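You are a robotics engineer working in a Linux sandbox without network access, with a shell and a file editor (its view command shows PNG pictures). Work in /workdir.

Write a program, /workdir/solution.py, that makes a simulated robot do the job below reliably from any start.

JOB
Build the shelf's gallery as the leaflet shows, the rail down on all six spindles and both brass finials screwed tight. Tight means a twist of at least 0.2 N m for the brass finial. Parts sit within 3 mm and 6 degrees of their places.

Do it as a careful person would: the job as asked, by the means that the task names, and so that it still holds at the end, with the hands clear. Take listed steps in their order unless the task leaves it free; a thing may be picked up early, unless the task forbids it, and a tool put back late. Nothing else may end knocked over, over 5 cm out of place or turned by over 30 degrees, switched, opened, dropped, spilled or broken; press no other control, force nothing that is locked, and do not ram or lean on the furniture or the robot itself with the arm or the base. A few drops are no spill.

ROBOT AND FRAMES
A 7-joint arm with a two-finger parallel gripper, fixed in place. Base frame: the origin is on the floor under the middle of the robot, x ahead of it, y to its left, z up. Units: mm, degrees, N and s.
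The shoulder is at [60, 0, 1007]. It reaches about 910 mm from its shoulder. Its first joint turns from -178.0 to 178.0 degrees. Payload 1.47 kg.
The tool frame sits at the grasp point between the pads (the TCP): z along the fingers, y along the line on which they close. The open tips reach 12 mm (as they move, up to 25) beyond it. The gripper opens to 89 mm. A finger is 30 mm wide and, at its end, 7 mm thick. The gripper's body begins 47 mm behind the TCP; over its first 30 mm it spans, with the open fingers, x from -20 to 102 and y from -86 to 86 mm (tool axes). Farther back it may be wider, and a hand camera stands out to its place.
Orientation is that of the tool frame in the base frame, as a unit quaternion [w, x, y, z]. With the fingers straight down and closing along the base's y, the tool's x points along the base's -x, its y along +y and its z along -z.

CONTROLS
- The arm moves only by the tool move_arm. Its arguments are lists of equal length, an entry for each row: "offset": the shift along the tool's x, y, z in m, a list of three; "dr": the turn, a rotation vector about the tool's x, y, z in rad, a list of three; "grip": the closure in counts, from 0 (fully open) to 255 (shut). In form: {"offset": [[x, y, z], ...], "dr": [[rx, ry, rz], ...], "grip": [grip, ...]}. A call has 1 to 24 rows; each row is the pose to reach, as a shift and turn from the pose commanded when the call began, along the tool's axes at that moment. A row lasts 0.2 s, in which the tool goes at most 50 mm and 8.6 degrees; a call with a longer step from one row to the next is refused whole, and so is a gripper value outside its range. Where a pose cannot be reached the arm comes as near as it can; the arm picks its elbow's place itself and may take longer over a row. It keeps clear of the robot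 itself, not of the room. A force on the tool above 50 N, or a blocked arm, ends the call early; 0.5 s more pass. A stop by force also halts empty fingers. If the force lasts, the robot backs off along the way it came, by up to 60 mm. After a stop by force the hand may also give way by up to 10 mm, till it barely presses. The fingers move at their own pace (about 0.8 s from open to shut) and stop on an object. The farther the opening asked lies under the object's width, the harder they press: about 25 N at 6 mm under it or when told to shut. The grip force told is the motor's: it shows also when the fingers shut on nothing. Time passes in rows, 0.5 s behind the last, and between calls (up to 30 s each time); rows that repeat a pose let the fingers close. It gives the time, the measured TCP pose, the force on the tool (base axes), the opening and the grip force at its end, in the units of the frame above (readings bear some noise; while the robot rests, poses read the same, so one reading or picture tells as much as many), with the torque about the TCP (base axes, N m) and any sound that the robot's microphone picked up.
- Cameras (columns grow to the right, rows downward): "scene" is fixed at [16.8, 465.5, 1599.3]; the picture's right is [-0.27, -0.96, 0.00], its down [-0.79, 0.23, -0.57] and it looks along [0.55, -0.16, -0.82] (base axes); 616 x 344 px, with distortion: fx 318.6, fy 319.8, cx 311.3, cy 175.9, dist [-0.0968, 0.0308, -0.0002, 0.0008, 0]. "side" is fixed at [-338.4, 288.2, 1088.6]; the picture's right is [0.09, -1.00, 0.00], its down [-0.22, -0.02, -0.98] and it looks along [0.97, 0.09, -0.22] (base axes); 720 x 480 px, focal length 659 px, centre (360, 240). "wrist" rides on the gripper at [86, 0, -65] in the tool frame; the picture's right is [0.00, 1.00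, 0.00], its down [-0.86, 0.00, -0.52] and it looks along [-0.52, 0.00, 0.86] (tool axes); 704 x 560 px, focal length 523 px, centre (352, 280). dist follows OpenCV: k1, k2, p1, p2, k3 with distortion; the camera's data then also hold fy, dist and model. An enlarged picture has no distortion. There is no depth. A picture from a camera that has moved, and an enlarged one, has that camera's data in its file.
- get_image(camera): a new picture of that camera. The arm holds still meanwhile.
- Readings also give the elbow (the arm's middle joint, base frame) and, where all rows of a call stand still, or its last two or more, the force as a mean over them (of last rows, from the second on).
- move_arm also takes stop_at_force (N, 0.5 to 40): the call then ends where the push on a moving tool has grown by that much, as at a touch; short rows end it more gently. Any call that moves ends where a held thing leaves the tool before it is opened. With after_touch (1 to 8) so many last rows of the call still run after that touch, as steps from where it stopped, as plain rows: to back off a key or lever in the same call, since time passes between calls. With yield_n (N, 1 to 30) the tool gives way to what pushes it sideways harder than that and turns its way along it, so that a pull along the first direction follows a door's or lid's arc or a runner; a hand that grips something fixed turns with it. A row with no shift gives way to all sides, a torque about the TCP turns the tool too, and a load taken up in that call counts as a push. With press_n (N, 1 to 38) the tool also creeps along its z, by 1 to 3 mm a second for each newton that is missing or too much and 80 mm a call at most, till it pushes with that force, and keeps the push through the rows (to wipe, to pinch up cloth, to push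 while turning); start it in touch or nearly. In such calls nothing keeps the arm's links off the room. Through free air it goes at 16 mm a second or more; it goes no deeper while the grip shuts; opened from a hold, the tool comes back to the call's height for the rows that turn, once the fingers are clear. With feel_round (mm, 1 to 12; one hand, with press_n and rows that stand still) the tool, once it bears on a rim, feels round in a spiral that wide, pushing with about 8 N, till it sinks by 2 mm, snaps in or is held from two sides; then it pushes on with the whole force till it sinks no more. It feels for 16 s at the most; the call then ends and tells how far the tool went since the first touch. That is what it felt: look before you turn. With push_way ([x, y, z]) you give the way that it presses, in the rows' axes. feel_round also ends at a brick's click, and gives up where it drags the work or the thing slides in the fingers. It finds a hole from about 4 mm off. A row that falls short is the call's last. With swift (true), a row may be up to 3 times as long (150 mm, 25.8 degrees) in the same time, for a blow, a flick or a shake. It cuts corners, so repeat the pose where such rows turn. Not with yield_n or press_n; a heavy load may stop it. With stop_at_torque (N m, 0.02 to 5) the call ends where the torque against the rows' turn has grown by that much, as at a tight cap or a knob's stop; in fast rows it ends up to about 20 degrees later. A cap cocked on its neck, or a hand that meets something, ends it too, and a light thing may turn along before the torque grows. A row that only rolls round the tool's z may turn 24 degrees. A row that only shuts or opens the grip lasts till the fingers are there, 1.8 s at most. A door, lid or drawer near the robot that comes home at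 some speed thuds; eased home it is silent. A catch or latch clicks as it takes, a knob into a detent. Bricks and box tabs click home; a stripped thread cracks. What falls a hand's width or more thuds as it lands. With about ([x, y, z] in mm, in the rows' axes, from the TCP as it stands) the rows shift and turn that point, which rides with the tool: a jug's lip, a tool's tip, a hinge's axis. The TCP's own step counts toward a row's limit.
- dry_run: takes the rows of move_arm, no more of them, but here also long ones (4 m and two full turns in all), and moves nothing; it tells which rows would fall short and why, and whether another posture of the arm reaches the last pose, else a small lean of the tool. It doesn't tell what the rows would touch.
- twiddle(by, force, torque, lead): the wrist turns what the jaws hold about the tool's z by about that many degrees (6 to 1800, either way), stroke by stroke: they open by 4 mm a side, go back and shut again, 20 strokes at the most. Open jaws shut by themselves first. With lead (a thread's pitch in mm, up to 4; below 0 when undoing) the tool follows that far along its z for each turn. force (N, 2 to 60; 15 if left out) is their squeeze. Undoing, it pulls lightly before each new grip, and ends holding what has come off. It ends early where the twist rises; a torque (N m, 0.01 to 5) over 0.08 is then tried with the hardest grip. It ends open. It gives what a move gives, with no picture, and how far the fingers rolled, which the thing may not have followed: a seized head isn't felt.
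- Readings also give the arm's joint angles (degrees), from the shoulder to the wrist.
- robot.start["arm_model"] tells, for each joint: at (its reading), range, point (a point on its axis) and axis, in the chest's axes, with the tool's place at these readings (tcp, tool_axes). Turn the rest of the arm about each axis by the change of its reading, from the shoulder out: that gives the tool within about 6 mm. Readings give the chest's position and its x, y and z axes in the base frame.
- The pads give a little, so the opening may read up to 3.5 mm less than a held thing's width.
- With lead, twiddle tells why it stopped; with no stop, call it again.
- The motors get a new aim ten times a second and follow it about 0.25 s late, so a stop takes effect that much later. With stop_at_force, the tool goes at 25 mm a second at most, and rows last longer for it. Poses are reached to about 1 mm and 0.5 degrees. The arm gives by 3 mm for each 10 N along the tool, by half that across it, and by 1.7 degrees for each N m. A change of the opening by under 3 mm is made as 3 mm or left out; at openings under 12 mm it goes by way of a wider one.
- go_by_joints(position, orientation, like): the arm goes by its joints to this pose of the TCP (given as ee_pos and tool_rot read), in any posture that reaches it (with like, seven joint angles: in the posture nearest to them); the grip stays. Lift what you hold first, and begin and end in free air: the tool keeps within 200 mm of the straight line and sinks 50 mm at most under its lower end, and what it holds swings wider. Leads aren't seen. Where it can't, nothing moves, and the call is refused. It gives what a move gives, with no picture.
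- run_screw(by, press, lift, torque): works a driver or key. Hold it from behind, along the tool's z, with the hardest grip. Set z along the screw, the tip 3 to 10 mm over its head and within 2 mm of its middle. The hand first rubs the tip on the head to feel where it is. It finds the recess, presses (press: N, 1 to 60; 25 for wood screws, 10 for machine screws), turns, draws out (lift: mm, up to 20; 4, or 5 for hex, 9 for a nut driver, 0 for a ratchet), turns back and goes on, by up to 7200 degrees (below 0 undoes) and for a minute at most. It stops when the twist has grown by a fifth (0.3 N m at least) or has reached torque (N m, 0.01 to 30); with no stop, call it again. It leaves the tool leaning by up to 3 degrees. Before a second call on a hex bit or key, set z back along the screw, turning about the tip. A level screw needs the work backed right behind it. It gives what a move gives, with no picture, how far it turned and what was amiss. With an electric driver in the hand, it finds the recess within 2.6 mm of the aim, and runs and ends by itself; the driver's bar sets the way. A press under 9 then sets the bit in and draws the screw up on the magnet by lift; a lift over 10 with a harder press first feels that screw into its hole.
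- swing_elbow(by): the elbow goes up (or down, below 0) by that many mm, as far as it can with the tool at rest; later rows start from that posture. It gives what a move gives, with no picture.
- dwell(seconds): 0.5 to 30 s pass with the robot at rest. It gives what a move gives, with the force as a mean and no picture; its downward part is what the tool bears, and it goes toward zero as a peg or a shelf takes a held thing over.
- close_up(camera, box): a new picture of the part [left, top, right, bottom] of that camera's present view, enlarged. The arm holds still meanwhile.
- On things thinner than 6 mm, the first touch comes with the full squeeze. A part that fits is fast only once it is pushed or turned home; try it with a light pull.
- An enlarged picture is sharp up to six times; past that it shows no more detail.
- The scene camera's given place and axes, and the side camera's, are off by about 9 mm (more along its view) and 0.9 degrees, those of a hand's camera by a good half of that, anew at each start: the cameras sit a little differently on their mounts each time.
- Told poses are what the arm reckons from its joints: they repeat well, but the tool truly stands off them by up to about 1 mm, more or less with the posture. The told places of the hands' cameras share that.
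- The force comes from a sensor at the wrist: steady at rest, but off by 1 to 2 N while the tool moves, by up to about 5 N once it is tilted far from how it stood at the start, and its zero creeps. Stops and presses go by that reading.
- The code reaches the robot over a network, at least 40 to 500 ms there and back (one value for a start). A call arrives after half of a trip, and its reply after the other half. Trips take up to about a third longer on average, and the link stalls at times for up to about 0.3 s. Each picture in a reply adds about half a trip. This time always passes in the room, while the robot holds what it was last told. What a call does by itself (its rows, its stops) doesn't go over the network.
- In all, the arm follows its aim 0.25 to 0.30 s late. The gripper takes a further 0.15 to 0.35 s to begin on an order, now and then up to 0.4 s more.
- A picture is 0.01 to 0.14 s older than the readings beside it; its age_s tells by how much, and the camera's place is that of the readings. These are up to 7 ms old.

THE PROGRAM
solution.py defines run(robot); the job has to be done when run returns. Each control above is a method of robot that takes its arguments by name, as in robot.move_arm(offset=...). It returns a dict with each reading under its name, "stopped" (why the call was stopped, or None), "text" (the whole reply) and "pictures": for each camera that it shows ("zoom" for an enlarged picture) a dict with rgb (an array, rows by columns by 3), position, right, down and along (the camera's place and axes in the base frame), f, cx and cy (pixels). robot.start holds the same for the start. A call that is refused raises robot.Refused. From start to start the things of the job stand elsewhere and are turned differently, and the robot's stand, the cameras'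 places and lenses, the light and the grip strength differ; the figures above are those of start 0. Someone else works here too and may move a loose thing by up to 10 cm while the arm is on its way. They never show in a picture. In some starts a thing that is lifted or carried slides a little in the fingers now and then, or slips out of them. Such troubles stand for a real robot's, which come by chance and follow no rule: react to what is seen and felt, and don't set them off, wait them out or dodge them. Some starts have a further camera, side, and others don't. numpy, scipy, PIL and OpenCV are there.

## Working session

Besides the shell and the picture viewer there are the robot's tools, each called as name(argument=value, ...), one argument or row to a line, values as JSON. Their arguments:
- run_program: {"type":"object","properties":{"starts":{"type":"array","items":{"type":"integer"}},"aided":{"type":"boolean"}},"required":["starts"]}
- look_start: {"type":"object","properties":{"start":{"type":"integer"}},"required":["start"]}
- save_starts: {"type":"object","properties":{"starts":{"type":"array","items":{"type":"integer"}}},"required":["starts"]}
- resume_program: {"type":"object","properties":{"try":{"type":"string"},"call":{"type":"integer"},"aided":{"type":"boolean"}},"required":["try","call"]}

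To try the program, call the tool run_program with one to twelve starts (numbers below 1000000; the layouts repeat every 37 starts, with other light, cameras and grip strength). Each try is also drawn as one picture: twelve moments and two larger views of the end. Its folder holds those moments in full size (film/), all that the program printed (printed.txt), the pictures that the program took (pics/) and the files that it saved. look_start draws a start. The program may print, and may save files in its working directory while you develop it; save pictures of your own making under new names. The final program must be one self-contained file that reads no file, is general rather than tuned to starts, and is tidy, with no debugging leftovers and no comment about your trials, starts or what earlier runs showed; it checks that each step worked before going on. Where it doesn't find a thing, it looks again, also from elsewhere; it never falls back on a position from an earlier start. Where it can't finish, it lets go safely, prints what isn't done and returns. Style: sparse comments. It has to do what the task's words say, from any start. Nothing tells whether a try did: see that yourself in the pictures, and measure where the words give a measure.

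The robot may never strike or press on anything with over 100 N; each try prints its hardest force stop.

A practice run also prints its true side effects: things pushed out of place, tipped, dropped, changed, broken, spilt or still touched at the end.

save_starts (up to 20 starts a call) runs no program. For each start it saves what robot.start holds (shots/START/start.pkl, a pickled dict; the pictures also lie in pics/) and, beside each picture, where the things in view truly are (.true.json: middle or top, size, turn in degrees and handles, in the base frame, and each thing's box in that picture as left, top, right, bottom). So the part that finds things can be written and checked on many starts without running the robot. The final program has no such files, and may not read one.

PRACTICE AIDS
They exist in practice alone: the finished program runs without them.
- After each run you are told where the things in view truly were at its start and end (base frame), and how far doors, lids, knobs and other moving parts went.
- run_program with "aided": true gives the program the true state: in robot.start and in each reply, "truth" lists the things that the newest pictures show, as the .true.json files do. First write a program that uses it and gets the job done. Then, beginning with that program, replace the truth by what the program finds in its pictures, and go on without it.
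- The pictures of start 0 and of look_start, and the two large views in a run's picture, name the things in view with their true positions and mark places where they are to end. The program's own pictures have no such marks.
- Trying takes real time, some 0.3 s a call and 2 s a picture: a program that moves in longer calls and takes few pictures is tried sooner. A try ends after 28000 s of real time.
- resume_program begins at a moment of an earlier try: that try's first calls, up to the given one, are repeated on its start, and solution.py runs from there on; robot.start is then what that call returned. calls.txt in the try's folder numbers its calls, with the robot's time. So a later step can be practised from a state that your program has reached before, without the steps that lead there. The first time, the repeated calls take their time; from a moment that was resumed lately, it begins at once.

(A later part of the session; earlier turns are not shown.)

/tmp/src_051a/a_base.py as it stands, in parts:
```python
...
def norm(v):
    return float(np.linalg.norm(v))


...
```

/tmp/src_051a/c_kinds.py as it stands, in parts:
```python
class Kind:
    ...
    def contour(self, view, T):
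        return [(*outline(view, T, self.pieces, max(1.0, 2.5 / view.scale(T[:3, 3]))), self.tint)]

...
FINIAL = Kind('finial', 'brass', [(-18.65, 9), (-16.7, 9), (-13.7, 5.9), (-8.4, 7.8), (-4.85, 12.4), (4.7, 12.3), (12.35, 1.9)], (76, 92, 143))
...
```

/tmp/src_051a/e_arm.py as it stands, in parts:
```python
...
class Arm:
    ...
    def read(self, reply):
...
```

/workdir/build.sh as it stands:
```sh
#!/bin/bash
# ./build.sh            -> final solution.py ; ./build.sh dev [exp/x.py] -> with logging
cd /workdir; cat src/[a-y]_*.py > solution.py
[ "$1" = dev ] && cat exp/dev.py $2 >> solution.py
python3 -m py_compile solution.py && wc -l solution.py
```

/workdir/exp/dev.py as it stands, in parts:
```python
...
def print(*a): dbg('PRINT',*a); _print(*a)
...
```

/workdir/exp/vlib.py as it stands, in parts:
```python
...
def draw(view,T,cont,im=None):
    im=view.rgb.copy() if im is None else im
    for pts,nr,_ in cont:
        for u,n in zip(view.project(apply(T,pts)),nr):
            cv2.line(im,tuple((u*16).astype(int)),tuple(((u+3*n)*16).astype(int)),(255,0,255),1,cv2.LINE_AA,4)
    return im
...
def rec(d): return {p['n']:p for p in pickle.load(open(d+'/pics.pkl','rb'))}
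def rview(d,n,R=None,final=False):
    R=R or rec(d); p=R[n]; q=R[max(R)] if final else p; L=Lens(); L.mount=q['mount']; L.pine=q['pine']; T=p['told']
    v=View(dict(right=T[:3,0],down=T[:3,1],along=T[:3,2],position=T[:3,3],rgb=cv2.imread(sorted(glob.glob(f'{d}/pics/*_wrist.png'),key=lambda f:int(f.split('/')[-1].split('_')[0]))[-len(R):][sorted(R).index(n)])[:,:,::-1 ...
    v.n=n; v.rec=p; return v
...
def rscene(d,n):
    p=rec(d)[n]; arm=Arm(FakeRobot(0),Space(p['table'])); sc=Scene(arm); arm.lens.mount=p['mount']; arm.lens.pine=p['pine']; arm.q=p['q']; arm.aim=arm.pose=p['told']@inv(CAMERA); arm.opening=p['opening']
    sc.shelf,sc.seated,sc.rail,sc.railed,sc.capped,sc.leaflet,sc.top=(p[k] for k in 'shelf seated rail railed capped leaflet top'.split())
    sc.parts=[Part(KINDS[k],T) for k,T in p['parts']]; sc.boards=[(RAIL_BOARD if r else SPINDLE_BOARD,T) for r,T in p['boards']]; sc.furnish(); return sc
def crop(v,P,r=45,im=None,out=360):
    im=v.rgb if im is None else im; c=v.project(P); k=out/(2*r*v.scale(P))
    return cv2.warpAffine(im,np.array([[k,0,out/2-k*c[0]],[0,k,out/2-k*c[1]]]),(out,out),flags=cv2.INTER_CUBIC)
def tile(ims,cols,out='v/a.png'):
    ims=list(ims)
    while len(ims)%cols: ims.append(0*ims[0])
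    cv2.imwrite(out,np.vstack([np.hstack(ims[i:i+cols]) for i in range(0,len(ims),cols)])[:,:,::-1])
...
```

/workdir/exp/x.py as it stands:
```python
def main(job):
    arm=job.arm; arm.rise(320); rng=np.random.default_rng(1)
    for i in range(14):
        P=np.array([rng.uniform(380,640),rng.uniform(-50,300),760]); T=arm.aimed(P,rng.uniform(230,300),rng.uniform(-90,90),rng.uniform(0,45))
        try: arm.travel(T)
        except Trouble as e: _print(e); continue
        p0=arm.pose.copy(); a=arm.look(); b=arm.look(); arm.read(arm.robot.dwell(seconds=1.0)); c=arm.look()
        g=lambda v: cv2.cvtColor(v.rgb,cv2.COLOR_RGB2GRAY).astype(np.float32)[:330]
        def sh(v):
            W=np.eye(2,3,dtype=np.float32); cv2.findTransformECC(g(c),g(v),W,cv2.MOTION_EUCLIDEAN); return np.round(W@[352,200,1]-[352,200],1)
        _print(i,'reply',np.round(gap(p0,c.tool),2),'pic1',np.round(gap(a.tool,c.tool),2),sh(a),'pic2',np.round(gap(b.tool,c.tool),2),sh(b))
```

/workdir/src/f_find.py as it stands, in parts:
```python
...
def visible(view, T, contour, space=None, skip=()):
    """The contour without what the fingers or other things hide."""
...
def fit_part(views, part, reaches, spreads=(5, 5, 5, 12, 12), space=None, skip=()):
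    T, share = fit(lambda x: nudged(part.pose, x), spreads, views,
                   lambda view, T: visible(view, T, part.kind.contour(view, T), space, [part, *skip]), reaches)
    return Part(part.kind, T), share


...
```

```bash
cd /workdir && for s in 70 93 96; do echo == $s; W=170 ./lg 050_start$s | grep -B7 -A1 "has moved" | cut -c1-200; done; cat exp/dev.py | head -80
```

```text
== 70
#349 2  p [134.7 571.1 770. ] F [-1.   1.5 -2. ] w 31.7 
#350 4  p [134.8 571.2 824.7] F [-1.3  1.1 -2.4] w 31.7 
< set_down finial@[148.7 563.3 759.7]/10  12s
< restage finial@[148.7 563.3 759.7]/10  30s
< inspect finial@[146.3 565.2 757.9]/0 share 0.71 d [-0.02  0.01 -0.02] r [-0.12 -0.17 -0.  ] [352, 355] 5s
< grasp (4.30 G(psi0 lean0 x0 z16 open38.8 w25))  
#356 2  p [247.5 548.5 841.4] F [ 3.7 -0.3  3.2] w 38.5 
! cap_next the finial has moved
PRINT looking again: the finial has moved
> put_away
== 93
> cap_next
< inspect finial@[763.5 191.4 753.5]/77 share 0.78 d [-0.05  0.02  0.01] r [ 0.06 -0.01 -0.  ] [303, 306] 8s
< grasp (inf None)  
> restage finial@[763.5 191.4 753.5]/77 0
< grasp (118.88 G(psi-42 lean36 x-9 z20 open38.8 w25))  4s
#307 2  p [765.5 179.5 885.2] F [ 0.4  0.1 -0.2] w 38.4 
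#310 dwell  {'seconds': 0.5} p [751.9 191.1 829.5] F [ 0.2 -0.3 -0.2] w 38.4 
! restage the finial has moved
! cap_next the finial has moved
PRINT looking again: the finial has moved
> put_away
== 96
< audit None seated [0, 1, 2, 3, 4, 5, 6, 7] railed True capped set() 
> cap_next
< inspect finial@[185.  531.4 761.5]/92 share 0.72 d [-0.05 -0.02  0.03] r [ 0.06 -0.13  0.  ] [268, 270] 8s
< grasp (inf None)  
> restage finial@[185.  531.4 761.5]/92 0
< grasp (97.84 G(psi66 lean26 x-0 z19 open38.8 w25))  8s
#271 2  p [174.3 544.5 897.7] F [ 0.9 -0.3  0. ] w 38.5 
! restage the finial has moved
! cap_next the finial has moved
PRINT looking again: the finial has moved
> put_away


import pickle as _pk, functools as _ft, os as _os, time as _tm, traceback as _tb
np.set_printoptions(suppress=True,precision=2,linewidth=190)
_LOG=open('log.txt','w'); _print=print
def dbg(*a): _print(*a,file=_LOG,flush=True)
_PICS=[]; _N=[0]; _D=[0]; _TRUTH=[None]; _JOB=[None]
def _fmt(x):
    if isinstance(x,Part): return '%s@%s/%.0f'%(x.kind.name,np.round(x.centre,1),angle(x.axis,UP))
    if isinstance(x,Kind): return x.name
    if isinstance(x,Grasp): return 'G(psi%.0f lean%.0f x%.0f z%.0f open%s w%.0f)'%(math.degrees(math.atan2(x.hold[0,2],-x.hold[2,2])),angle(x.tool[:3,2],-UP),x.hold[0,3],x.hold[2,3],x.opening,x.width)
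    if isinstance(x,np.ndarray): return 'T%s z%s'%(np.round(x[:3,3],1),np.round(x[:3,2],2)) if x.shape==(4,4) else (str(np.round(x,1)) if x.size<8 else 'arr')
    if isinstance(x,(float,np.floating)): return '%.2f'%x
    if isinstance(x,View): return 'v%d'%x.n
    if isinstance(x,(tuple,list)): return '('+' '.join(map(_fmt,x))+')' if len(x)<7 else 'list%d'%len(x)
    if isinstance(x,(int,str,bool,np.bool_,type(None))): return str(x)
    return '.'
def _trace(cls,name,after=None,quiet=False):
    f=getattr(cls,name) if cls else globals()[name]
    def g(*a,**k):
        if not quiet: dbg('  '*_D[0]+'>',name,*[_fmt(x) for x in a[bool(cls):]])
        _D[0]+=1; t0=_tm.time()
        try: r=f(*a,**k)
        except Trouble as e: dbg('  '*_D[0]+'!',name,e); raise
        finally: _D[0]-=1
        if r is not None or after: dbg('  '*_D[0]+'<',name,_fmt(r),after(*a) if after else '','%.0fs'%(_tm.time()-t0) if _tm.time()-t0>3 else '')
        return r
    setattr(cls,name,g) if cls else globals().__setitem__(name,g)
class _Robot:
    def __init__(s,r): s.r=r; s.start=r.start; s.Refused=r.Refused
    def __getattr__(s,n):
        def f(**k):
            try: r=getattr(s.r,n)(**k)
            except s.r.Refused as e: dbg('  '*_D[0]+'REFUSED',n,e,np.array(k.get('like',0)),np.array(k.get('position',0)),_JOB[0].arm.q); raise
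            _N[0]+=1
            if r.get('truth'): _TRUTH[0]=r['truth']
            if n not in('get_image','go_by_joints','close_up','dry_run') or r.get('stopped'):
                dbg('  '*_D[0]+'#%d'%_N[0],n,len(k.get('grip',[])) or '',{a:b for a,b in k.items() if a not in('offset','dr','grip','position','orientation','like')} or '','p',np.array(r['ee_pos']),'F',np.array(r['wrist_force']),'w',r['width'],(r.get('stopped') or '').replace('the force on the tool changed by as much as was asked; the commanded pose now lies on the row\'s line, as far along as the tool got','TOUCH'),
                    *([l for l in r['text'].split('\n') if not l.startswith(('time','ee_pos','tool_rot','wrist_force','width','grasp_f','joint','elbow','chest'))] if n=='twiddle' or 'sound' in r['text'] or 'feel_round' in k or 'stop_at_torque' in k else []))
            return r
        return f
_oldlook=Arm.look
def _look(self,*a,**k):
    v=_oldlook(self,*a,**k); v.n=_N[0]; j=_JOB[0]
    _PICS.append(dict(n=v.n,told=v.told,f=v.f,centre=v.centre,opening=v.opening,mount=self.lens.mount,pine=self.lens.pine,q=self.q,hold=j and j.hand.hold,kind=j and j.hand.kind and j.hand.kind.name,width=j and j.hand.width,ready=j and j.rail_ready,tight=j and set(j.tight),shelf=j and j.scene.shelf,seated=j and set(j.scene.seated),truth=_TRUTH[0],
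        parts=j and [(p.kind.name,p.pose) for p in j.scene.parts],rail=j and j.scene.rail,railed=j and j.scene.railed,capped=j and set(j.scene.capped),boards=j and [(c is RAIL_BOARD,T) for c,T in j.scene.boards],leaflet=j and j.scene.leaflet,top=j and j.scene.top,table=self.space.table))
    return v
Arm.look=_look
_oldfit=fit
def fit(place,spreads,views,contour,reaches):
    T,share=_oldfit(place,spreads,views,contour,reaches); _LAST[:]=[share,inv(place(np.zeros(len(spreads))))@T,[v.n for v in views][:3]]
    return T,share
_LAST=[]
def _last(*a): return 'share %.2f d %s r %s %s'%(_LAST[0],_LAST[1][:3,3],np.degrees(rotvec(_LAST[1][:3,:3])),_LAST[2])
def _stock(sc,*a): return 'table %.1f rail %s boards %d leaflet %s parts %s'%(sc.space.table,_fmt(sc.rail),len(sc.boards),sc.leaflet is not None,' '.join(_fmt(p) for p in sc.parts))
def _mh(h,v):
    if not h.kind: return 'rail hold %s pitch %.1f'%(h.hold[:3,3],90-angle(h.hold[:3,0],UP))
    return 'share %.2f d %s r %.1f v%d'%(_FH[0],_FH[1][:3,3],np.degrees(rotvec(_FH[1][:3,:3]))[1],v.n)
_FH=[0,0]; _oldfh=fit_held
def fit_held(view,kind,hold):
    r=_oldfh(view,kind,hold); _FH[:]=[r[1],inv(hold)@r[0]]; return r
_oldroute=Arm.route
def _route(self,goal):
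    r=_oldroute(self,goal)
    if self.load is not None and len(r)>1: dbg('  '*_D[0]+'route',[int(self.lowest(self.model.frames(q)[0,-1])-self.space.table) for q in [self.q]+r],'turn %.0f'%np.abs(goal-self.q).max())
    return r
Arm.route=_route
_oldlearn=RodSearch.learn
def _learn(self,rail,missed): dbg('  '*_D[0]+'rods',(apply(rail,SLOTS[::7])-SLOTS[::7]).ravel(),missed); _oldlearn(self,rail,missed)
RodSearch.learn=_learn
for _n in 'restage seat_next handle_rail mount_rail cap_next resume_screwing screw'.split(): _trace(Job,_n)
for _n in 'set_down lay_rail put_away'.split(): _trace(Hand,_n)
for _n in 'land line_up'.split(): _trace(Hand,_n,None,True)
_trace(Hand,'measure_hold',_mh,True)
_oldclose=Hand.close_on
def _close(self,*a,**k): dbg('  '*_D[0]+'hover fit',_last()); return _oldclose(self,*a,**k)
Hand.close_on=_close
_trace(Scene,'take_stock',_stock,True); _trace(Scene,'track_shelf',_last,True); _trace(Scene,'inspect',_last,True); _trace(Scene,'inspect_rail',lambda s:_fmt(s.rail),True); _trace(Scene,'survey')
_trace(Scene,'audit',lambda s,v:'seated %s railed %s capped %s'%(sorted(s.seated),s.railed,s.capped),True)
_oldst=Scene.standing
```

```bash
cd /workdir && cat > /tmp/a.py <<'E'
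exec(open('exp/vlib.py').read())
ims=[]
for s,n0 in ((70,356),(93,310),(96,271)):
    d='runs/050_start%d'%s; R=rec(d); n=min(k for k in R if k>n0); sc=rscene(d,n); v=rview(d,n,R)
    part=min([p for p in sc.parts if p.kind is FINIAL],key=lambda p:norm(p.centre-v.tool[:3,3]))
    seen,share=fit_part([v],part,(2.5,1.2,0.6),(1,1,1,2,2),sc.space)
    tr=[t for t in R[n]['truth'] if 'finial' in t['name']]
    print(s,n,part.centre,seen.centre,share,[t['centre'] for t in tr])
    ims+=[crop(v,part.centre,40),crop(v,part.centre,40,draw(v,part.pose,visible(v,part.pose,FINIAL.contour(v,part.pose),sc.space,[part])))]
tile(ims[::2]+ims[1::2],3)
E
python3 /tmp/a.py; cat src/c_kinds.py
```

```text
70 360 [146.28 565.15 757.94] [146.28 565.15 757.94] 0.0 [[207.0, 609.0, 755.0], [412.0, 448.0, 847.0]]
93 311 [763.48 191.37 753.47] [763.47 191.36 753.47] 0.0 [[216.0, 521.0, 754.0], [825.0, 157.0, 752.0]]
96 273 [185.04 531.39 761.5 ] [185.08 531.45 761.48] 0.005319148936170213 [[157.0, 604.0, 761.0], [773.0, 174.0, 752.0]]


class Kind:
    """A turned part: its colour, its painted profile as (z, radius), and the tilts in which it lies at rest."""

    def __init__(self, name, tint, profile, tilts, pegs=()):
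        self.name, self.tint, self.profile, self.tilts = name, tint, profile, tilts
        self.pieces, self.rough = lathe(profile), lathe(profile, 16)
        self.foot, self.head = profile[0][0], profile[-1][0]
        self.radius = max(r for _, r in profile)
        self.pegged = bool(pegs)
        self.reversible = profile[0][1] == profile[-1][1]
        whole = [(-z, r) for z, r in pegs[::-1]] + list(profile) + list(pegs)
        self.whole = np.array(whole).T
        heights = np.union1d(self.whole[0], np.arange(whole[0][0], whole[-1][0], 4.0))
        self.points = np.vstack([ring(np.interp(z, *self.whole), z, 14) for z in heights])
        slopes = np.degrees(np.arctan2(*np.diff(profile, axis=0).T[::-1]))
        bends = np.abs(np.diff(np.concatenate([[90], slopes, [-90]])))
        self.rings = np.vstack([ring(r, z, int(4 * r)) for (z, r), bend in zip(profile, bends) if bend > 38])

    def resting_height(self, tilt):
        return -min(z * math.cos(math.radians(tilt)) - r * math.sin(math.radians(tilt)) for z, r in self.profile)

    def contour(self, view, T):
        return [(*outline(view, T, self.pieces, max(1.0, 2.5 / view.scale(T[:3, 3]))), self.tint)]

    def creases(self, view, T):
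        """The sharp rings, which show in any light."""
        rays = unit(apply(inv(T), view.eye) - self.rings)
        probes = self.rings[:, None] + rays[:, None] * np.geomspace(0.6, 40, 16)[:, None]
        buried = np.linalg.norm(probes[..., :2], axis=2) < np.interp(probes[..., 2], *self.whole, 0, 0) - 0.05
        points = self.rings[~buried.any(1) & view.inside(view.project(apply(T, self.rings)), 4)]
        along = view.project(apply(T, points + 0.01 * np.cross(UP, points))) - view.project(apply(T, points))
        return [(points, unit(along)[:, ::-1] * [1, -1], None)]


SPINDLE = mirrored([(5.1, 7.95), (14.6, 4.65), (18.05, 6.55), (21.7, 4.3), (23.5, 7.5), (28.5, 7.5)])
PEGS = [(28.6, 3), (34, 3), (36.5, 1.5)]
WHITE = Kind('white spindle', 'white', SPINDLE, (90,), PEGS)
GREEN = Kind('green spindle', 'green', SPINDLE, (90,), PEGS)
POST = Kind('post', 'green', mirrored([(5.4, 11.5), (9.55, 8.6), (13.5, 10.55), (17.5, 8.55), (20.55, 12), (28.5, 12)]), (90,))
FINIAL = Kind('finial', 'brass', [(-18.65, 9), (-16.7, 9), (-13.7, 5.9), (-8.4, 7.8), (-4.85, 12.4), (4.7, 12.3), (12.35, 1.9)], (76, 92, 143))

# The shelf's frame lies on its top, in the middle of the row, with y toward its free side.
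ROW = [POST, WHITE, GREEN, WHITE, WHITE, GREEN, WHITE, POST]
SLOTS = box((np.arange(8) - 3.5) * 52, [0], [0])
SHELF_HEIGHT, BOARD_HEIGHT, HOLE_RADIUS, RAIL_LEVEL = 22, 9, 3.3, 57
SHELF = box((-210, 210), (-25, 95), (-SHELF_HEIGHT, 0))
ROD = Kind('rod', 'brass', [(0, 3), (78.9, 3), (80, 1.9)], ())
RAIL = box((-200, 200), (-11, 11), (-6.5, 6.5))
SPINDLE_BOARD = box((-75, 75), (-100, 100), (-BOARD_HEIGHT, 0))
HOLDERS = np.array([[-35, -55, 10], [35, -55, 10], [-35, 5, 10]])
HOLDER = box((-15, 15), (-15, 15), (-10, 0))
RAIL_BOARD = box((-150, 150), (-35, 35), (-BOARD_HEIGHT, 0))
BARS = [box((x - 3, x + 3), (-25, 25), (0, 8)) for x in (-105, 105)]
# The leaflet's frame lies on the table, in the middle of its front edge; the sheet leans back.
LEAFLET = box((-210, 210), (0, 193), (0, 3))
SHEET = box((-213, 213), (-6, 3), (0, 300))
SHEET_LEAN = pose(turn([1, 0, 0], -28), [0, 0, 0])
```

View /workdir/v/a.png

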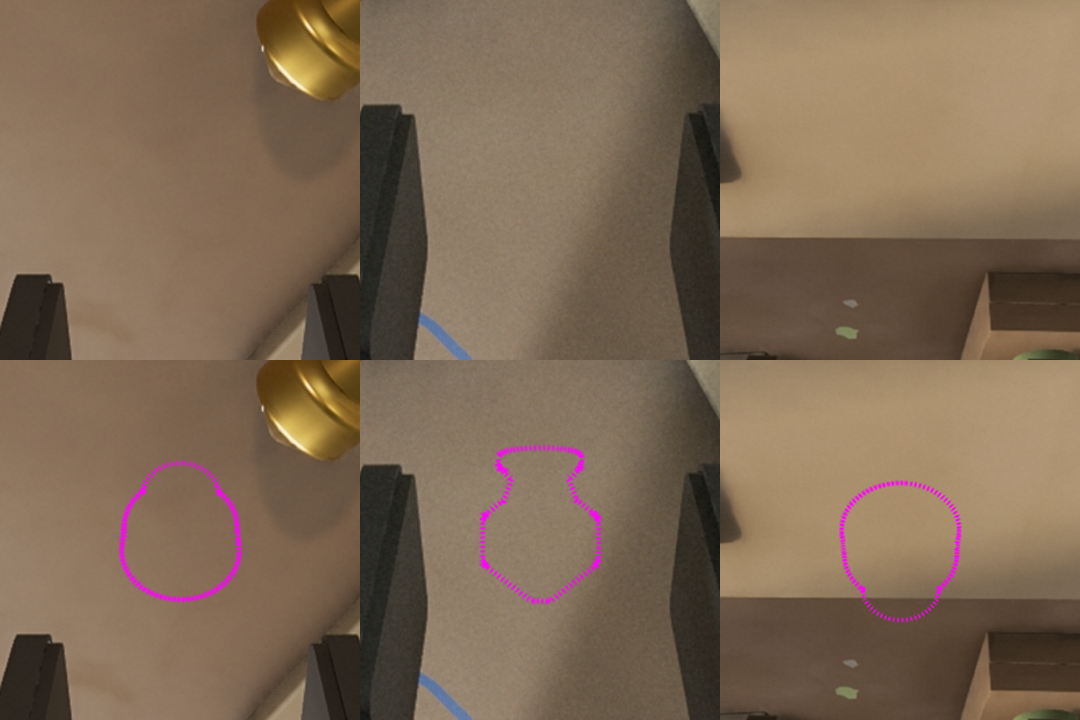

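```bash
cd /workdir && ./build.sh dev && cat sm
```

```text
2311 solution.py
#!/bin/bash
# sm RUNNUMBER : troubles and retries of each start
for d in /workdir/runs/$1_*; do echo "== $(basename $d) $(grep END $d/log.txt) rods:$(grep -c ' rods \[' $d/log.txt) press:$(grep -c press_n $d/log.txt) feel:$(grep -c feel_round $d/log.txt) restage:$(grep -c '> restage' $d/log.txt) astray:$(grep -c 'measure_hold True' $d/log.txt) high:$(grep -o 'route \[.*\]' $d/log.txt | grep -o '[0-9]\+' | sort -n | tail -1)"; grep -n "PRINT\|Error" $d/log.txt | sed 's/PRINT //; s/looking again: //; s/; the commanded pose.*//' | cut -c1-110 | tr '\n' '|'; echo; done
```

run_program(
  starts=[98,138,151,107,145,159,160,161,162,163,164,165],
  aided=true,
)

```text
start 98: the program ran to its end; ended at 1567 s after 622 calls; force stops 0; side effects: none; picture: runs/051_start98/film.png
truly, at the start (base frame, mm): pine shelf board middle [567.0, 372.0, 791.0], turned -45.0 degrees; white gallery spindle middle [268.0, 559.0, 787.0], turned -45.0 degrees; green gallery spindle middle [318.0, 509.0, 787.0], turned -45.0 degrees; white gallery spindle middle [311.0, 601.0, 787.0], turned -45.0 degrees; gallery post middle [190.0, 565.0, 768.0], turned 142.0 degrees; white gallery spindle middle [664.0, 52.0, 787.0], turned -45.0 degrees; green gallery spindle middle [714.0, 3.0, 787.0], turned -45.0 degrees; white gallery spindle middle [706.0, 95.0, 787.0], turned -45.0 degrees; gallery post middle [806.0, 111.0, 777.0], turned -63.0 degrees; gallery rail middle [485.0, 254.0, 763.0], turned 139.0 degrees; brass finial middle [341.0, 623.0, 761.0], turned -152.0 degrees; brass finial middle [888.0, 86.0, 752.0], turned 159.0 degrees; rail board middle [514.0, 222.0, 748.0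], turned -32.0 degrees; baluster board middle [728.0, 66.0, 749.0], turned -45.0 degrees
truly, at the end (base frame, mm): pine shelf board middle [567.0, 372.0, 791.0], turned -45.0 degrees; white gallery spindle middle [269.0, 558.0, 787.0], turned -45.0 degrees; green gallery spindle middle [318.0, 509.0, 787.0], turned -45.0 degrees; white gallery spindle middle [450.0, 439.0, 790.0], turned -31.0 degrees; gallery post middle [190.0, 565.0, 768.0], turned 142.0 degrees; white gallery spindle middle [664.0, 52.0, 787.0], turned -45.0 degrees; green gallery spindle middle [714.0, 3.0, 787.0], turned -45.0 degrees; white gallery spindle middle [634.0, 255.0, 790.0], turned -30.0 degrees; gallery post middle [806.0, 111.0, 777.0], turned -63.0 degrees; gallery rail middle [485.0, 254.0, 763.0], turned 139.0 degrees; brass finial middle [342.0, 621.0, 761.0], turned -76.0 degrees; brass finial middle [888.0, 86.0, 752.0], turned 159.0 degrees; baluster board middle [728.0, 66.0, 749.0], turned -45.0 degrees; rail board middle [514.0, 222.0, 748.0], turned -32.0 degrees
looking again: the rail is not where it was
looking again: the rail is not where it was
looking again: the rail is not where it was
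looking again: the rail is not where it was
looking again: the rail is not where it was
looking again: the rail is not where it was
looking again: the rail is not where it was
looking again: the white spindle has moved
looking again: no way to take the white spindle
looking again: the white spindle has moved
looking again: the white spindle is not where it was
not done: post 1 is not in its place; green spindle 3 is not in its place; white spindle 4 is not in its place; white spindle 5 is not in its place; green spindle 6 is not in its place; post 8 is not in its place; the rail is not down; finial 1 is not tight; finial 2 is not tight

start 138: the program ran to its end; ended at 940 s after 371 calls; force stops 0; side effects: none; picture: runs/051_start138/film.png
truly, at the start (base frame, mm): pine shelf board middle [461.0, 324.0, 791.0], turned -49.0 degrees; white gallery spindle middle [173.0, 611.0, 787.0], turned -59.0 degrees; green gallery spindle middle [209.0, 551.0, 787.0], turned -59.0 degrees; white gallery spindle middle [225.0, 642.0, 787.0], turned -59.0 degrees; gallery post middle [303.0, 629.0, 777.0], turned -80.0 degrees; white gallery spindle middle [719.0, 84.0, 787.0], turned -12.0 degrees; green gallery spindle middle [787.0, 70.0, 787.0], turned -12.0 degrees; white gallery spindle middle [731.0, 143.0, 787.0], turned -12.0 degrees; gallery post middle [607.0, -34.0, 768.0], turned 76.0 degrees; gallery rail middle [277.0, 321.0, 761.0], turned -43.0 degrees; brass finial middle [64.0, 495.0, 752.0], turned -125.0 degrees; brass finial middle [540.0, 54.0, 752.0], turned 76.0 degrees; rail board middle [369.0, 218.0, 748.0], turned -46.0 degrees; spindle board middle [239.0, 609.0, 749.0], turned -59.0 degrees
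truly, at the end (base frame, mm): pine shelf board middle [457.0, 320.0, 791.0], turned -49.0 degrees; white gallery spindle middle [414.0, 316.0, 790.0], turned -93.0 degrees; green gallery spindle middle [380.0, 355.0, 790.0], turned -93.0 degrees; white gallery spindle middle [346.0, 395.0, 790.0], turned -78.0 degrees; gallery post middle [312.0, 434.0, 790.0], turned -101.0 degrees; white gallery spindle middle [448.0, 277.0, 790.0], turned 29.0 degrees; green gallery spindle middle [481.0, 238.0, 790.0], turned 13.0 degrees; white gallery spindle middle [515.0, 199.0, 790.0], turned 0.0 degrees; gallery post middle [549.0, 159.0, 790.0], turned 76.0 degrees; gallery rail middle [431.0, 297.0, 825.0], turned -49.0 degrees; brass finial middle [311.0, 435.0, 847.0], turned 159.0 degrees; brass finial middle [550.0, 159.0, 847.0], turned -69.0 degrees; spindle board middle [239.0, 609.0, 749.0], turned -59.0 degrees; rail board middle [369.0, 218.0, 748.0], turned -46.0 degrees; shelf leaflet middle [656.0, 598.0, 873.0], turned -43.0 degrees
the gallery is built

start 151: the program ran to its end; ended at 957 s after 361 calls; force stops 0; side effects: none; picture: runs/051_start151/film.png
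truly, at the start (base frame, mm): pine shelf board middle [451.0, 250.0, 791.0], turned -44.0 degrees; white gallery spindle middle [162.0, 453.0, 787.0], turned -45.0 degrees; green gallery spindle middle [212.0, 403.0, 787.0], turned -45.0 degrees; white gallery spindle middle [205.0, 495.0, 787.0], turned -45.0 degrees; gallery post middle [188.0, 565.0, 768.0], turned 41.0 degrees; white gallery spindle middle [619.0, -39.0, 787.0], turned -37.0 degrees; green gallery spindle middle [674.0, -81.0, 787.0], turned -37.0 degrees; white gallery spindle middle [655.0, 9.0, 787.0], turned -37.0 degrees; gallery post middle [770.0, 106.0, 768.0], turned 129.0 degrees; gallery rail middle [361.0, 136.0, 763.0], turned -49.0 degrees; brass finial middle [266.0, 598.0, 752.0], turned 59.0 degrees; brass finial middle [730.0, 149.0, 752.0], turned 99.0 degrees; spindle board middle [226.0, 467.0, 749.0], turned -45.0 degrees; shelf leaflet middle [588.0, 533.0, 873.0], turned -60.0 degrees
truly, at the end (base frame, mm): pine shelf board middle [447.0, 249.0, 791.0], turned -44.0 degrees; white gallery spindle middle [329.0, 314.0, 790.0], turned -44.0 degrees; green gallery spindle middle [367.0, 278.0, 790.0], turned -74.0 degrees; white gallery spindle middle [404.0, 242.0, 790.0], turned -90.0 degrees; gallery post middle [292.0, 350.0, 790.0], turned 27.0 degrees; white gallery spindle middle [515.0, 133.0, 790.0], turned -22.0 degrees; green gallery spindle middle [478.0, 170.0, 790.0], turned -23.0 degrees; white gallery spindle middle [441.0, 206.0, 790.0], turned -7.0 degrees; gallery post middle [553.0, 96.0, 790.0], turned -171.0 degrees; gallery rail middle [422.0, 224.0, 825.0], turned -44.0 degrees; brass finial middle [292.0, 350.0, 847.0], turned -33.0 degrees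; brass finial middle [553.0, 97.0, 847.0], turned -108.0 degrees; spindle board middle [226.0, 467.0, 749.0], turned -45.0 degrees; rail board middle [361.0, 136.0, 748.0], turned -49.0 degrees; shelf leaflet middle [588.0, 533.0, 873.0], turned -60.0 degrees
the gallery is built

start 107: the program ran to its end; ended at 1096 s after 380 calls; force stops 0; side effects: none; picture: runs/051_start107/film.png
truly, at the start (base frame, mm): pine shelf board middle [535.0, 313.0, 791.0], turned -59.0 degrees; white gallery spindle middle [199.0, 485.0, 787.0], turned -46.0 degrees; green gallery spindle middle [248.0, 435.0, 787.0], turned -46.0 degrees; white gallery spindle middle [242.0, 527.0, 787.0], turned -46.0 degrees; gallery post middle [403.0, 553.0, 768.0], turned 39.0 degrees; white gallery spindle middle [632.0, -6.0, 787.0], turned -49.0 degrees; green gallery spindle middle [679.0, -58.0, 787.0], turned -49.0 degrees; white gallery spindle middle [677.0, 34.0, 787.0], turned -49.0 degrees; gallery post middle [770.0, 130.0, 768.0], turned -27.0 degrees; gallery rail middle [389.0, 174.0, 763.0], turned -43.0 degrees; brass finial middle [134.0, 464.0, 754.0], turned -136.0 degrees; brass finial middle [631.0, -65.0, 761.0], turned -73.0 degrees; baluster board middle [697.0, 4.0, 749.0], turned -49.0 degrees; rail board middle [389.0, 174.0, 748.0], turned -43.0 degrees
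truly, at the end (base frame, mm): pine shelf board middle [531.0, 311.0, 791.0], turned -60.0 degrees; white gallery spindle middle [488.0, 316.0, 790.0], turned -90.0 degrees; green gallery spindle middle [462.0, 361.0, 790.0], turned -60.0 degrees; white gallery spindle middle [435.0, 406.0, 790.0], turned -61.0 degrees; gallery post middle [408.0, 450.0, 790.0], turned 23.0 degrees; white gallery spindle middle [515.0, 272.0, 790.0], turned -17.0 degrees; green gallery spindle middle [541.0, 227.0, 790.0], turned -17.0 degrees; white gallery spindle middle [567.0, 182.0, 790.0], turned -47.0 degrees; gallery post middle [593.0, 137.0, 790.0], turned -27.0 degrees; gallery rail middle [501.0, 294.0, 825.0], turned -60.0 degrees; brass finial middle [593.0, 137.0, 847.0], turned 124.0 degrees; brass finial middle [409.0, 450.0, 847.0], turned 42.0 degrees; baluster board middle [697.0, 4.0, 749.0], turned -49.0 degrees; rail board middle [389.0, 174.0, 748.0], turned -43.0 degrees; shelf leaflet middle [678.0, 525.0, 873.0], turned -51.0 degrees
the gallery is built

start 145: the program ran to its end; ended at 1018 s after 377 calls; force stops 0; side effects: none; picture: runs/051_start145/film.png
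truly, at the start (base frame, mm): pine shelf board middle [471.0, 455.0, 791.0], turned -44.0 degrees; white gallery spindle middle [127.0, 598.0, 787.0], turned -38.0 degrees; green gallery spindle middle [183.0, 555.0, 787.0], turned -38.0 degrees; white gallery spindle middle [164.0, 646.0, 787.0], turned -38.0 degrees; gallery post middle [163.0, 745.0, 768.0], turned -146.0 degrees; white gallery spindle middle [695.0, 233.0, 787.0], turned -52.0 degrees; green gallery spindle middle [738.0, 178.0, 787.0], turned -52.0 degrees; white gallery spindle middle [742.0, 270.0, 787.0], turned -52.0 degrees; gallery post middle [782.0, 197.0, 777.0], turned -4.0 degrees; gallery rail middle [413.0, 255.0, 761.0], turned 117.0 degrees; brass finial middle [290.0, 651.0, 761.0], turned -93.0 degrees; brass finial middle [654.0, 181.0, 752.0], turned -6.0 degrees; rail board middle [378.0, 279.0, 748.0], turned -46.0 degrees; spindle board middle [189.0, 620.0, 749.0], turned -38.0 degrees
truly, at the end (base frame, mm): pine shelf board middle [471.0, 453.0, 791.0], turned -44.0 degrees; white gallery spindle middle [429.0, 446.0, 790.0], turned -84.0 degrees; green gallery spindle middle [392.0, 483.0, 790.0], turned -48.0 degrees; white gallery spindle middle [354.0, 519.0, 790.0], turned -37.0 degrees; gallery post middle [317.0, 555.0, 790.0], turned -160.0 degrees; white gallery spindle middle [540.0, 337.0, 790.0], turned -38.0 degrees; green gallery spindle middle [503.0, 374.0, 790.0], turned -23.0 degrees; white gallery spindle middle [465.0, 411.0, 790.0], turned -22.0 degrees; gallery post middle [577.0, 301.0, 790.0], turned 8.0 degrees; gallery rail middle [448.0, 429.0, 825.0], turned 136.0 degrees; brass finial middle [317.0, 556.0, 847.0], turned -55.0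 degrees; brass finial middle [577.0, 301.0, 847.0], turned -71.0 degrees; spindle board middle [189.0, 620.0, 749.0], turned -38.0 degrees; shelf leaflet middle [562.0, 699.0, 873.0], turned -31.0 degrees; rail board middle [378.0, 279.0, 748.0], turned -46.0 degrees
the gallery is built

start 159: the program ran to its end; ended at 1009 s after 381 calls; force stops 0; side effects: none; picture: runs/051_start159/film.png
truly, at the start (base frame, mm): pine shelf board middle [477.0, 398.0, 791.0], turned 137.0 degrees; white gallery spindle middle [150.0, 637.0, 787.0], turned -51.0 degrees; green gallery spindle middle [194.0, 583.0, 787.0], turned -51.0 degrees; white gallery spindle middle [196.0, 675.0, 787.0], turned -51.0 degrees; gallery post middle [268.0, 662.0, 777.0], turned 121.0 degrees; white gallery spindle middle [653.0, 135.0, 787.0], turned -39.0 degrees; green gallery spindle middle [708.0, 91.0, 787.0], turned -39.0 degrees; white gallery spindle middle [691.0, 181.0, 787.0], turned -39.0 degrees; gallery post middle [771.0, 129.0, 777.0], turned 133.0 degrees; gallery rail middle [253.0, 365.0, 763.0], turned 130.0 degrees; brass finial middle [105.0, 546.0, 752.0], turned -150.0 degrees; brass finial middle [740.0, 306.0, 752.0], turned -60.0 degrees; spindle board middle [215.0, 644.0, 749.0], turned -51.0 degrees; rail board middle [353.0, 313.0, 748.0], turned -37.0 degrees
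truly, at the end (base frame, mm): pine shelf board middle [475.0, 398.0, 791.0], turned 138.0 degrees; white gallery spindle middle [480.0, 441.0, 790.0], turned -79.0 degrees; green gallery spindle middle [442.0, 476.0, 790.0], turned -79.0 degrees; white gallery spindle middle [403.0, 511.0, 790.0], turned -67.0 degrees; gallery post middle [365.0, 546.0, 790.0], turned 108.0 degrees; white gallery spindle middle [519.0, 406.0, 790.0], turned -6.0 degrees; green gallery spindle middle [556.0, 371.0, 790.0], turned -17.0 degrees; white gallery spindle middle [595.0, 336.0, 790.0], turned -21.0 degrees; gallery post middle [633.0, 300.0, 790.0], turned 145.0 degrees; gallery rail middle [499.0, 424.0, 825.0], turned 137.0 degrees; brass finial middle [365.0, 546.0, 847.0], turned -82.0 degrees; brass finial middle [633.0, 301.0, 847.0], turned -125.0 degrees; shelf leaflet middle [587.0, 676.0, 873.0], turned -28.0 degrees; rail board middle [353.0, 313.0, 748.0], turned -37.0 degrees; spindle board middle [214.0, 645.0, 749.0], turned -51.0 degrees
the gallery is built

start 160: the program ran to its end; ended at 3514 s after 1447 calls; force stops 0; side effects: none; picture: runs/051_start160/film.png
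truly, at the start (base frame, mm): pine shelf board middle [530.0, 322.0, 791.0], turned -46.0 degrees; white gallery spindle middle [198.0, 488.0, 787.0], turned -45.0 degrees; green gallery spindle middle [247.0, 439.0, 787.0], turned -45.0 degrees; white gallery spindle middle [240.0, 530.0, 787.0], turned -45.0 degrees; gallery post middle [217.0, 615.0, 751.0], turned -135.0 degrees; white gallery spindle middle [654.0, 31.0, 787.0], turned -43.0 degrees; green gallery spindle middle [705.0, -17.0, 787.0], turned -43.0 degrees; white gallery spindle middle [695.0, 74.0, 787.0], turned -43.0 degrees; gallery post middle [592.0, 51.0, 768.0], turned 154.0 degrees; gallery rail middle [378.0, 150.0, 751.0], turned 136.0 degrees; brass finial middle [357.0, 604.0, 752.0], turned -7.0 degrees; brass finial middle [856.0, 45.0, 752.0], turned -58.0 degrees; spindle board middle [261.0, 502.0, 749.0], turned -45.0 degrees
truly, at the end (base frame, mm): pine shelf board middle [528.0, 320.0, 791.0], turned -47.0 degrees; white gallery spindle middle [484.0, 315.0, 790.0], turned -77.0 degrees; green gallery spindle middle [449.0, 354.0, 790.0], turned -62.0 degrees; white gallery spindle middle [413.0, 391.0, 790.0], turned -48.0 degrees; gallery post middle [377.0, 429.0, 790.0], turned 155.0 degrees; white gallery spindle middle [520.0, 277.0, 790.0], turned -16.0 degrees; green gallery spindle middle [554.0, 239.0, 790.0], turned -16.0 degrees; white gallery spindle middle [591.0, 201.0, 790.0], turned -31.0 degrees; gallery post middle [626.0, 163.0, 790.0], turned 171.0 degrees; gallery rail middle [502.0, 296.0, 825.0], turned 133.0 degrees; brass finial middle [378.0, 429.0, 847.0], turned -173.0 degrees; brass finial middle [626.0, 163.0, 847.0], turned 174.0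 degrees; rail board middle [445.0, 169.0, 748.0], turned -40.0 degrees; baluster board middle [717.0, 47.0, 749.0], turned -43.0 degrees; shelf leaflet middle [774.0, 439.0, 873.0], turned -41.0 degrees
looking again: the arm was stopped: the held thing left the tool; the commanded pose is now the measured one
looking again: it slipped out of the fingers
looking again: it does not show in the fingers
looking again: the arm was stopped: the held thing left the tool; the commanded pose is now the measured one
the gallery is built

start 161: the program ran to its end; ended at 1129 s after 391 calls; force stops 0; side effects: none; picture: runs/051_start161/film.png
truly, at the start (base frame, mm): pine shelf board middle [414.0, 420.0, 791.0], turned -46.0 degrees; white gallery spindle middle [76.0, 595.0, 787.0], turned -48.0 degrees; green gallery spindle middle [123.0, 543.0, 787.0], turned -48.0 degrees; white gallery spindle middle [121.0, 635.0, 787.0], turned -48.0 degrees; gallery post middle [240.0, 701.0, 768.0], turned -79.0 degrees; white gallery spindle middle [662.0, 219.0, 787.0], turned -35.0 degrees; green gallery spindle middle [720.0, 179.0, 787.0], turned -35.0 degrees; white gallery spindle middle [696.0, 268.0, 787.0], turned -35.0 degrees; gallery post middle [542.0, 175.0, 768.0], turned -91.0 degrees; gallery rail middle [320.0, 314.0, 763.0], turned -45.0 degrees; brass finial middle [278.0, 754.0, 752.0], turned -37.0 degrees; brass finial middle [679.0, 84.0, 752.0], turned 0.0 degrees; spindle board middle [140.0, 606.0, 749.0], turned -48.0 degrees; rail board middle [320.0, 314.0, 748.0], turned -45.0 degrees
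truly, at the end (base frame, mm): pine shelf board middle [417.0, 413.0, 791.0], turned -46.0 degrees; white gallery spindle middle [374.0, 407.0, 790.0], turned -77.0 degrees; green gallery spindle middle [338.0, 444.0, 790.0], turned -77.0 degrees; white gallery spindle middle [301.0, 481.0, 790.0], turned -63.0 degrees; gallery post middle [265.0, 518.0, 790.0], turned -98.0 degrees; white gallery spindle middle [484.0, 296.0, 790.0], turned -34.0 degrees; green gallery spindle middle [448.0, 333.0, 790.0], turned -4.0 degrees; white gallery spindle middle [411.0, 370.0, 790.0], turned -21.0 degrees; gallery post middle [520.0, 259.0, 790.0], turned -84.0 degrees; gallery rail middle [392.0, 389.0, 825.0], turned -45.0 degrees; brass finial middle [265.0, 519.0, 847.0], turned -133.0 degrees; brass finial middle [520.0, 259.0, 847.0], turned 87.0 degrees; spindle board middle [141.0, 606.0, 749.0], turned -48.0 degrees; rail board middle [320.0, 314.0, 748.0], turned -45.0 degrees
the gallery is built

start 162: the program ran to its end; ended at 992 s after 367 calls; force stops 0; side effects: none; picture: runs/051_start162/film.png
truly, at the start (base frame, mm): pine shelf board middle [562.0, 361.0, 791.0], turned -42.0 degrees; white gallery spindle middle [184.0, 553.0, 787.0], turned -68.0 degrees; green gallery spindle middle [211.0, 488.0, 787.0], turned -68.0 degrees; white gallery spindle middle [240.0, 576.0, 787.0], turned -68.0 degrees; gallery post middle [208.0, 523.0, 777.0], turned -152.0 degrees; white gallery spindle middle [648.0, -7.0, 787.0], turned -42.0 degrees; green gallery spindle middle [699.0, -54.0, 787.0], turned -42.0 degrees; white gallery spindle middle [688.0, 38.0, 787.0], turned -42.0 degrees; gallery post middle [830.0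, 161.0, 768.0], turned -178.0 degrees; gallery rail middle [440.0, 239.0, 761.0], turned 120.0 degrees; brass finial middle [321.0, 669.0, 752.0], turned 29.0 degrees; brass finial middle [809.0, 14.0, 761.0], turned -178.0 degrees; rail board middle [478.0, 223.0, 748.0], turned -44.0 degrees
truly, at the end (base frame, mm): pine shelf board middle [560.0, 359.0, 791.0], turned -43.0 degrees; white gallery spindle middle [518.0, 351.0, 790.0], turned -109.0 degrees; green gallery spindle middle [479.0, 386.0, 790.0], turned -91.0 degrees; white gallery spindle middle [441.0, 421.0, 790.0], turned -64.0 degrees; gallery post middle [403.0, 457.0, 790.0], turned -180.0 degrees; white gallery spindle middle [633.0, 245.0, 790.0], turned -26.0 degrees; green gallery spindle middle [594.0, 281.0, 790.0], turned -12.0 degrees; white gallery spindle middle [556.0, 315.0, 790.0], turned -11.0 degrees; gallery post middle [670.0, 210.0, 790.0], turned -171.0 degrees; gallery rail middle [537.0, 333.0, 825.0], turned 137.0 degrees; brass finial middle [403.0, 456.0, 847.0], turned 148.0 degrees; brass finial middle [671.0, 210.0, 847.0], turned -102.0 degrees; baluster board middle [710.0, 10.0, 749.0], turned -42.0 degrees; rail board middle [478.0, 223.0, 748.0], turned -44.0 degrees
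the gallery is built

start 163: the program ran to its end; ended at 982 s after 362 calls; force stops 0; side effects: none; picture: runs/051_start163/film.png
truly, at the start (base frame, mm): pine shelf board middle [503.0, 304.0, 791.0], turned -39.0 degrees; white gallery spindle middle [171.0, 468.0, 787.0], turned -47.0 degrees; green gallery spindle middle [219.0, 417.0, 787.0], turned -47.0 degrees; white gallery spindle middle [215.0, 509.0, 787.0], turned -47.0 degrees; gallery post middle [301.0, 490.0, 777.0], turned -148.0 degrees; white gallery spindle middle [637.0, 12.0, 787.0], turned -58.0 degrees; green gallery spindle middle [674.0, -47.0, 787.0], turned -58.0 degrees; white gallery spindle middle [688.0, 44.0, 787.0], turned -58.0 degrees; gallery post middle [764.0, 196.0, 768.0], turned -162.0 degrees; gallery rail middle [416.0, 179.0, 763.0], turned -40.0 degrees; brass finial middle [310.0, 633.0, 752.0], turned 127.0 degrees; brass finial middle [720.0, -7.0, 761.0], turned -89.0 degrees; rail board middle [416.0, 179.0, 748.0], turned -40.0 degrees; shelf leaflet middle [605.0, 516.0, 873.0], turned -52.0 degrees; spindle board middle [235.0, 480.0, 749.0], turned -47.0 degrees
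truly, at the end (base frame, mm): pine shelf board middle [501.0, 303.0, 791.0], turned -39.0 degrees; white gallery spindle middle [459.0, 292.0, 790.0], turned -87.0 degrees; green gallery spindle middle [419.0, 326.0, 790.0], turned -87.0 degrees; white gallery spindle middle [379.0, 359.0, 790.0], turned -102.0 degrees; gallery post middle [338.0, 391.0, 790.0], turned -152.0 degrees; white gallery spindle middle [579.0, 193.0, 790.0], turned -38.0 degrees; green gallery spindle middle [539.0, 227.0, 790.0], turned -38.0 degrees; white gallery spindle middle [499.0, 259.0, 790.0], turned -23.0 degrees; gallery post middle [619.0, 161.0, 790.0], turned -141.0 degrees; gallery rail middle [479.0, 276.0, 825.0], turned -39.0 degrees; brass finial middle [338.0, 391.0, 847.0], turned -90.0 degrees; brass finial middle [619.0, 161.0, 847.0], turned -139.0 degrees; baluster board middle [702.0, 12.0, 749.0], turned -58.0 degrees; rail board middle [416.0, 179.0, 748.0], turned -40.0 degrees; shelf leaflet middle [605.0, 516.0, 873.0], turned -52.0 degrees
the gallery is built

start 164: the program ran to its end; ended at 1147 s after 415 calls; force stops 0; side effects: none; picture: runs/051_start164/film.png
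truly, at the start (base frame, mm): pine shelf board middle [442.0, 378.0, 791.0], turned -42.0 degrees; white gallery spindle middle [127.0, 559.0, 787.0], turned -45.0 degrees; green gallery spindle middle [177.0, 509.0, 787.0], turned -45.0 degrees; white gallery spindle middle [169.0, 601.0, 787.0], turned -45.0 degrees; gallery post middle [156.0, 675.0, 768.0], turned 12.0 degrees; white gallery spindle middle [611.0, 134.0, 787.0], turned -66.0 degrees; green gallery spindle middle [640.0, 70.0, 787.0], turned -66.0 degrees; white gallery spindle middle [666.0, 158.0, 787.0], turned -66.0 degrees; gallery post middle [733.0, 85.0, 777.0], turned -66.0 degrees; gallery rail middle [284.0, 311.0, 763.0], turned 129.0 degrees; brass finial middle [214.0, 594.0, 761.0], turned -41.0 degrees; brass finial middle [585.0, -10.0, 752.0], turned 165.0 degrees; rail board middle [306.0, 263.0, 748.0], turned -53.0 degrees; shelf leaflet middle [667.0, 489.0, 873.0], turned -49.0 degrees; baluster board middle [676.0, 124.0, 749.0], turned -66.0 degrees
truly, at the end (base frame, mm): pine shelf board middle [442.0, 376.0, 791.0], turned -43.0 degrees; white gallery spindle middle [399.0, 369.0, 790.0], turned -87.0 degrees; green gallery spindle middle [361.0, 404.0, 790.0], turned -73.0 degrees; white gallery spindle middle [323.0, 439.0, 790.0], turned -43.0 degrees; gallery post middle [285.0, 474.0, 790.0], turned -4.0 degrees; white gallery spindle middle [514.0, 262.0, 790.0], turned -62.0 degrees; green gallery spindle middle [476.0, 298.0, 790.0], turned -34.0 degrees; white gallery spindle middle [437.0, 333.0, 790.0], turned -33.0 degrees; gallery post middle [552.0, 228.0, 790.0], turned -34.0 degrees; gallery rail middle [418.0, 351.0, 825.0], turned 137.0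 degrees; brass finial middle [285.0, 474.0, 847.0], turned -174.0 degrees; brass finial middle [552.0, 227.0, 847.0], turned -95.0 degrees; baluster board middle [676.0, 124.0, 749.0], turned -66.0 degrees; shelf leaflet middle [667.0, 489.0, 873.0], turned -49.0 degrees; rail board middle [306.0, 263.0, 748.0], turned -53.0 degrees
looking again: it slipped out of the fingers
the gallery is built

start 165: the program ran to its end; ended at 1189 s after 390 calls; force stops 0; side effects: none; picture: runs/051_start165/film.png
truly, at the start (base frame, mm): pine shelf board middle [538.0, 464.0, 791.0], turned -53.0 degrees; white gallery spindle middle [174.0, 586.0, 787.0], turned -45.0 degrees; green gallery spindle middle [224.0, 537.0, 787.0], turned -45.0 degrees; white gallery spindle middle [216.0, 629.0, 787.0], turned -45.0 degrees; gallery post middle [194.0, 716.0, 768.0], turned 86.0 degrees; white gallery spindle middle [668.0, 188.0, 787.0], turned -64.0 degrees; green gallery spindle middle [699.0, 125.0, 787.0], turned -64.0 degrees; white gallery spindle middle [722.0, 214.0, 787.0], turned -64.0 degrees; gallery post middle [652.0, 119.0, 777.0], turned -141.0 degrees; gallery rail middle [390.0, 321.0, 763.0], turned -50.0 degrees; brass finial middle [234.0, 749.0, 752.0], turned -61.0 degrees; brass finial middle [836.0, 175.0, 761.0], turned -160.0 degrees; rail board middle [390.0, 321.0, 748.0], turned -50.0 degrees; baluster board middle [733.0, 180.0, 749.0], turned -64.0 degrees
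truly, at the end (base frame, mm): pine shelf board middle [539.0, 463.0, 791.0], turned -52.0 degrees; white gallery spindle middle [495.0, 463.0, 790.0], turned -67.0 degrees; green gallery spindle middle [464.0, 504.0, 790.0], turned -67.0 degrees; white gallery spindle middle [432.0, 545.0, 790.0], turned -52.0 degrees; gallery post middle [400.0, 586.0, 790.0], turned 65.0 degrees; white gallery spindle middle [591.0, 339.0, 790.0], turned -71.0 degrees; green gallery spindle middle [558.0, 380.0, 790.0], turned -37.0 degrees; white gallery spindle middle [527.0, 422.0, 790.0], turned -39.0 degrees; gallery post middle [623.0, 298.0, 790.0], turned -135.0 degrees; gallery rail middle [511.0, 442.0, 825.0], turned -52.0 degrees; brass finial middle [400.0, 586.0, 847.0], turned 76.0 degrees; brass finial middle [622.0, 298.0, 847.0], turned -124.0 degrees; spindle board middle [237.0, 601.0, 749.0], turned -45.0 degrees; rail board middle [390.0, 321.0, 748.0], turned -50.0 degrees
the gallery is built
```

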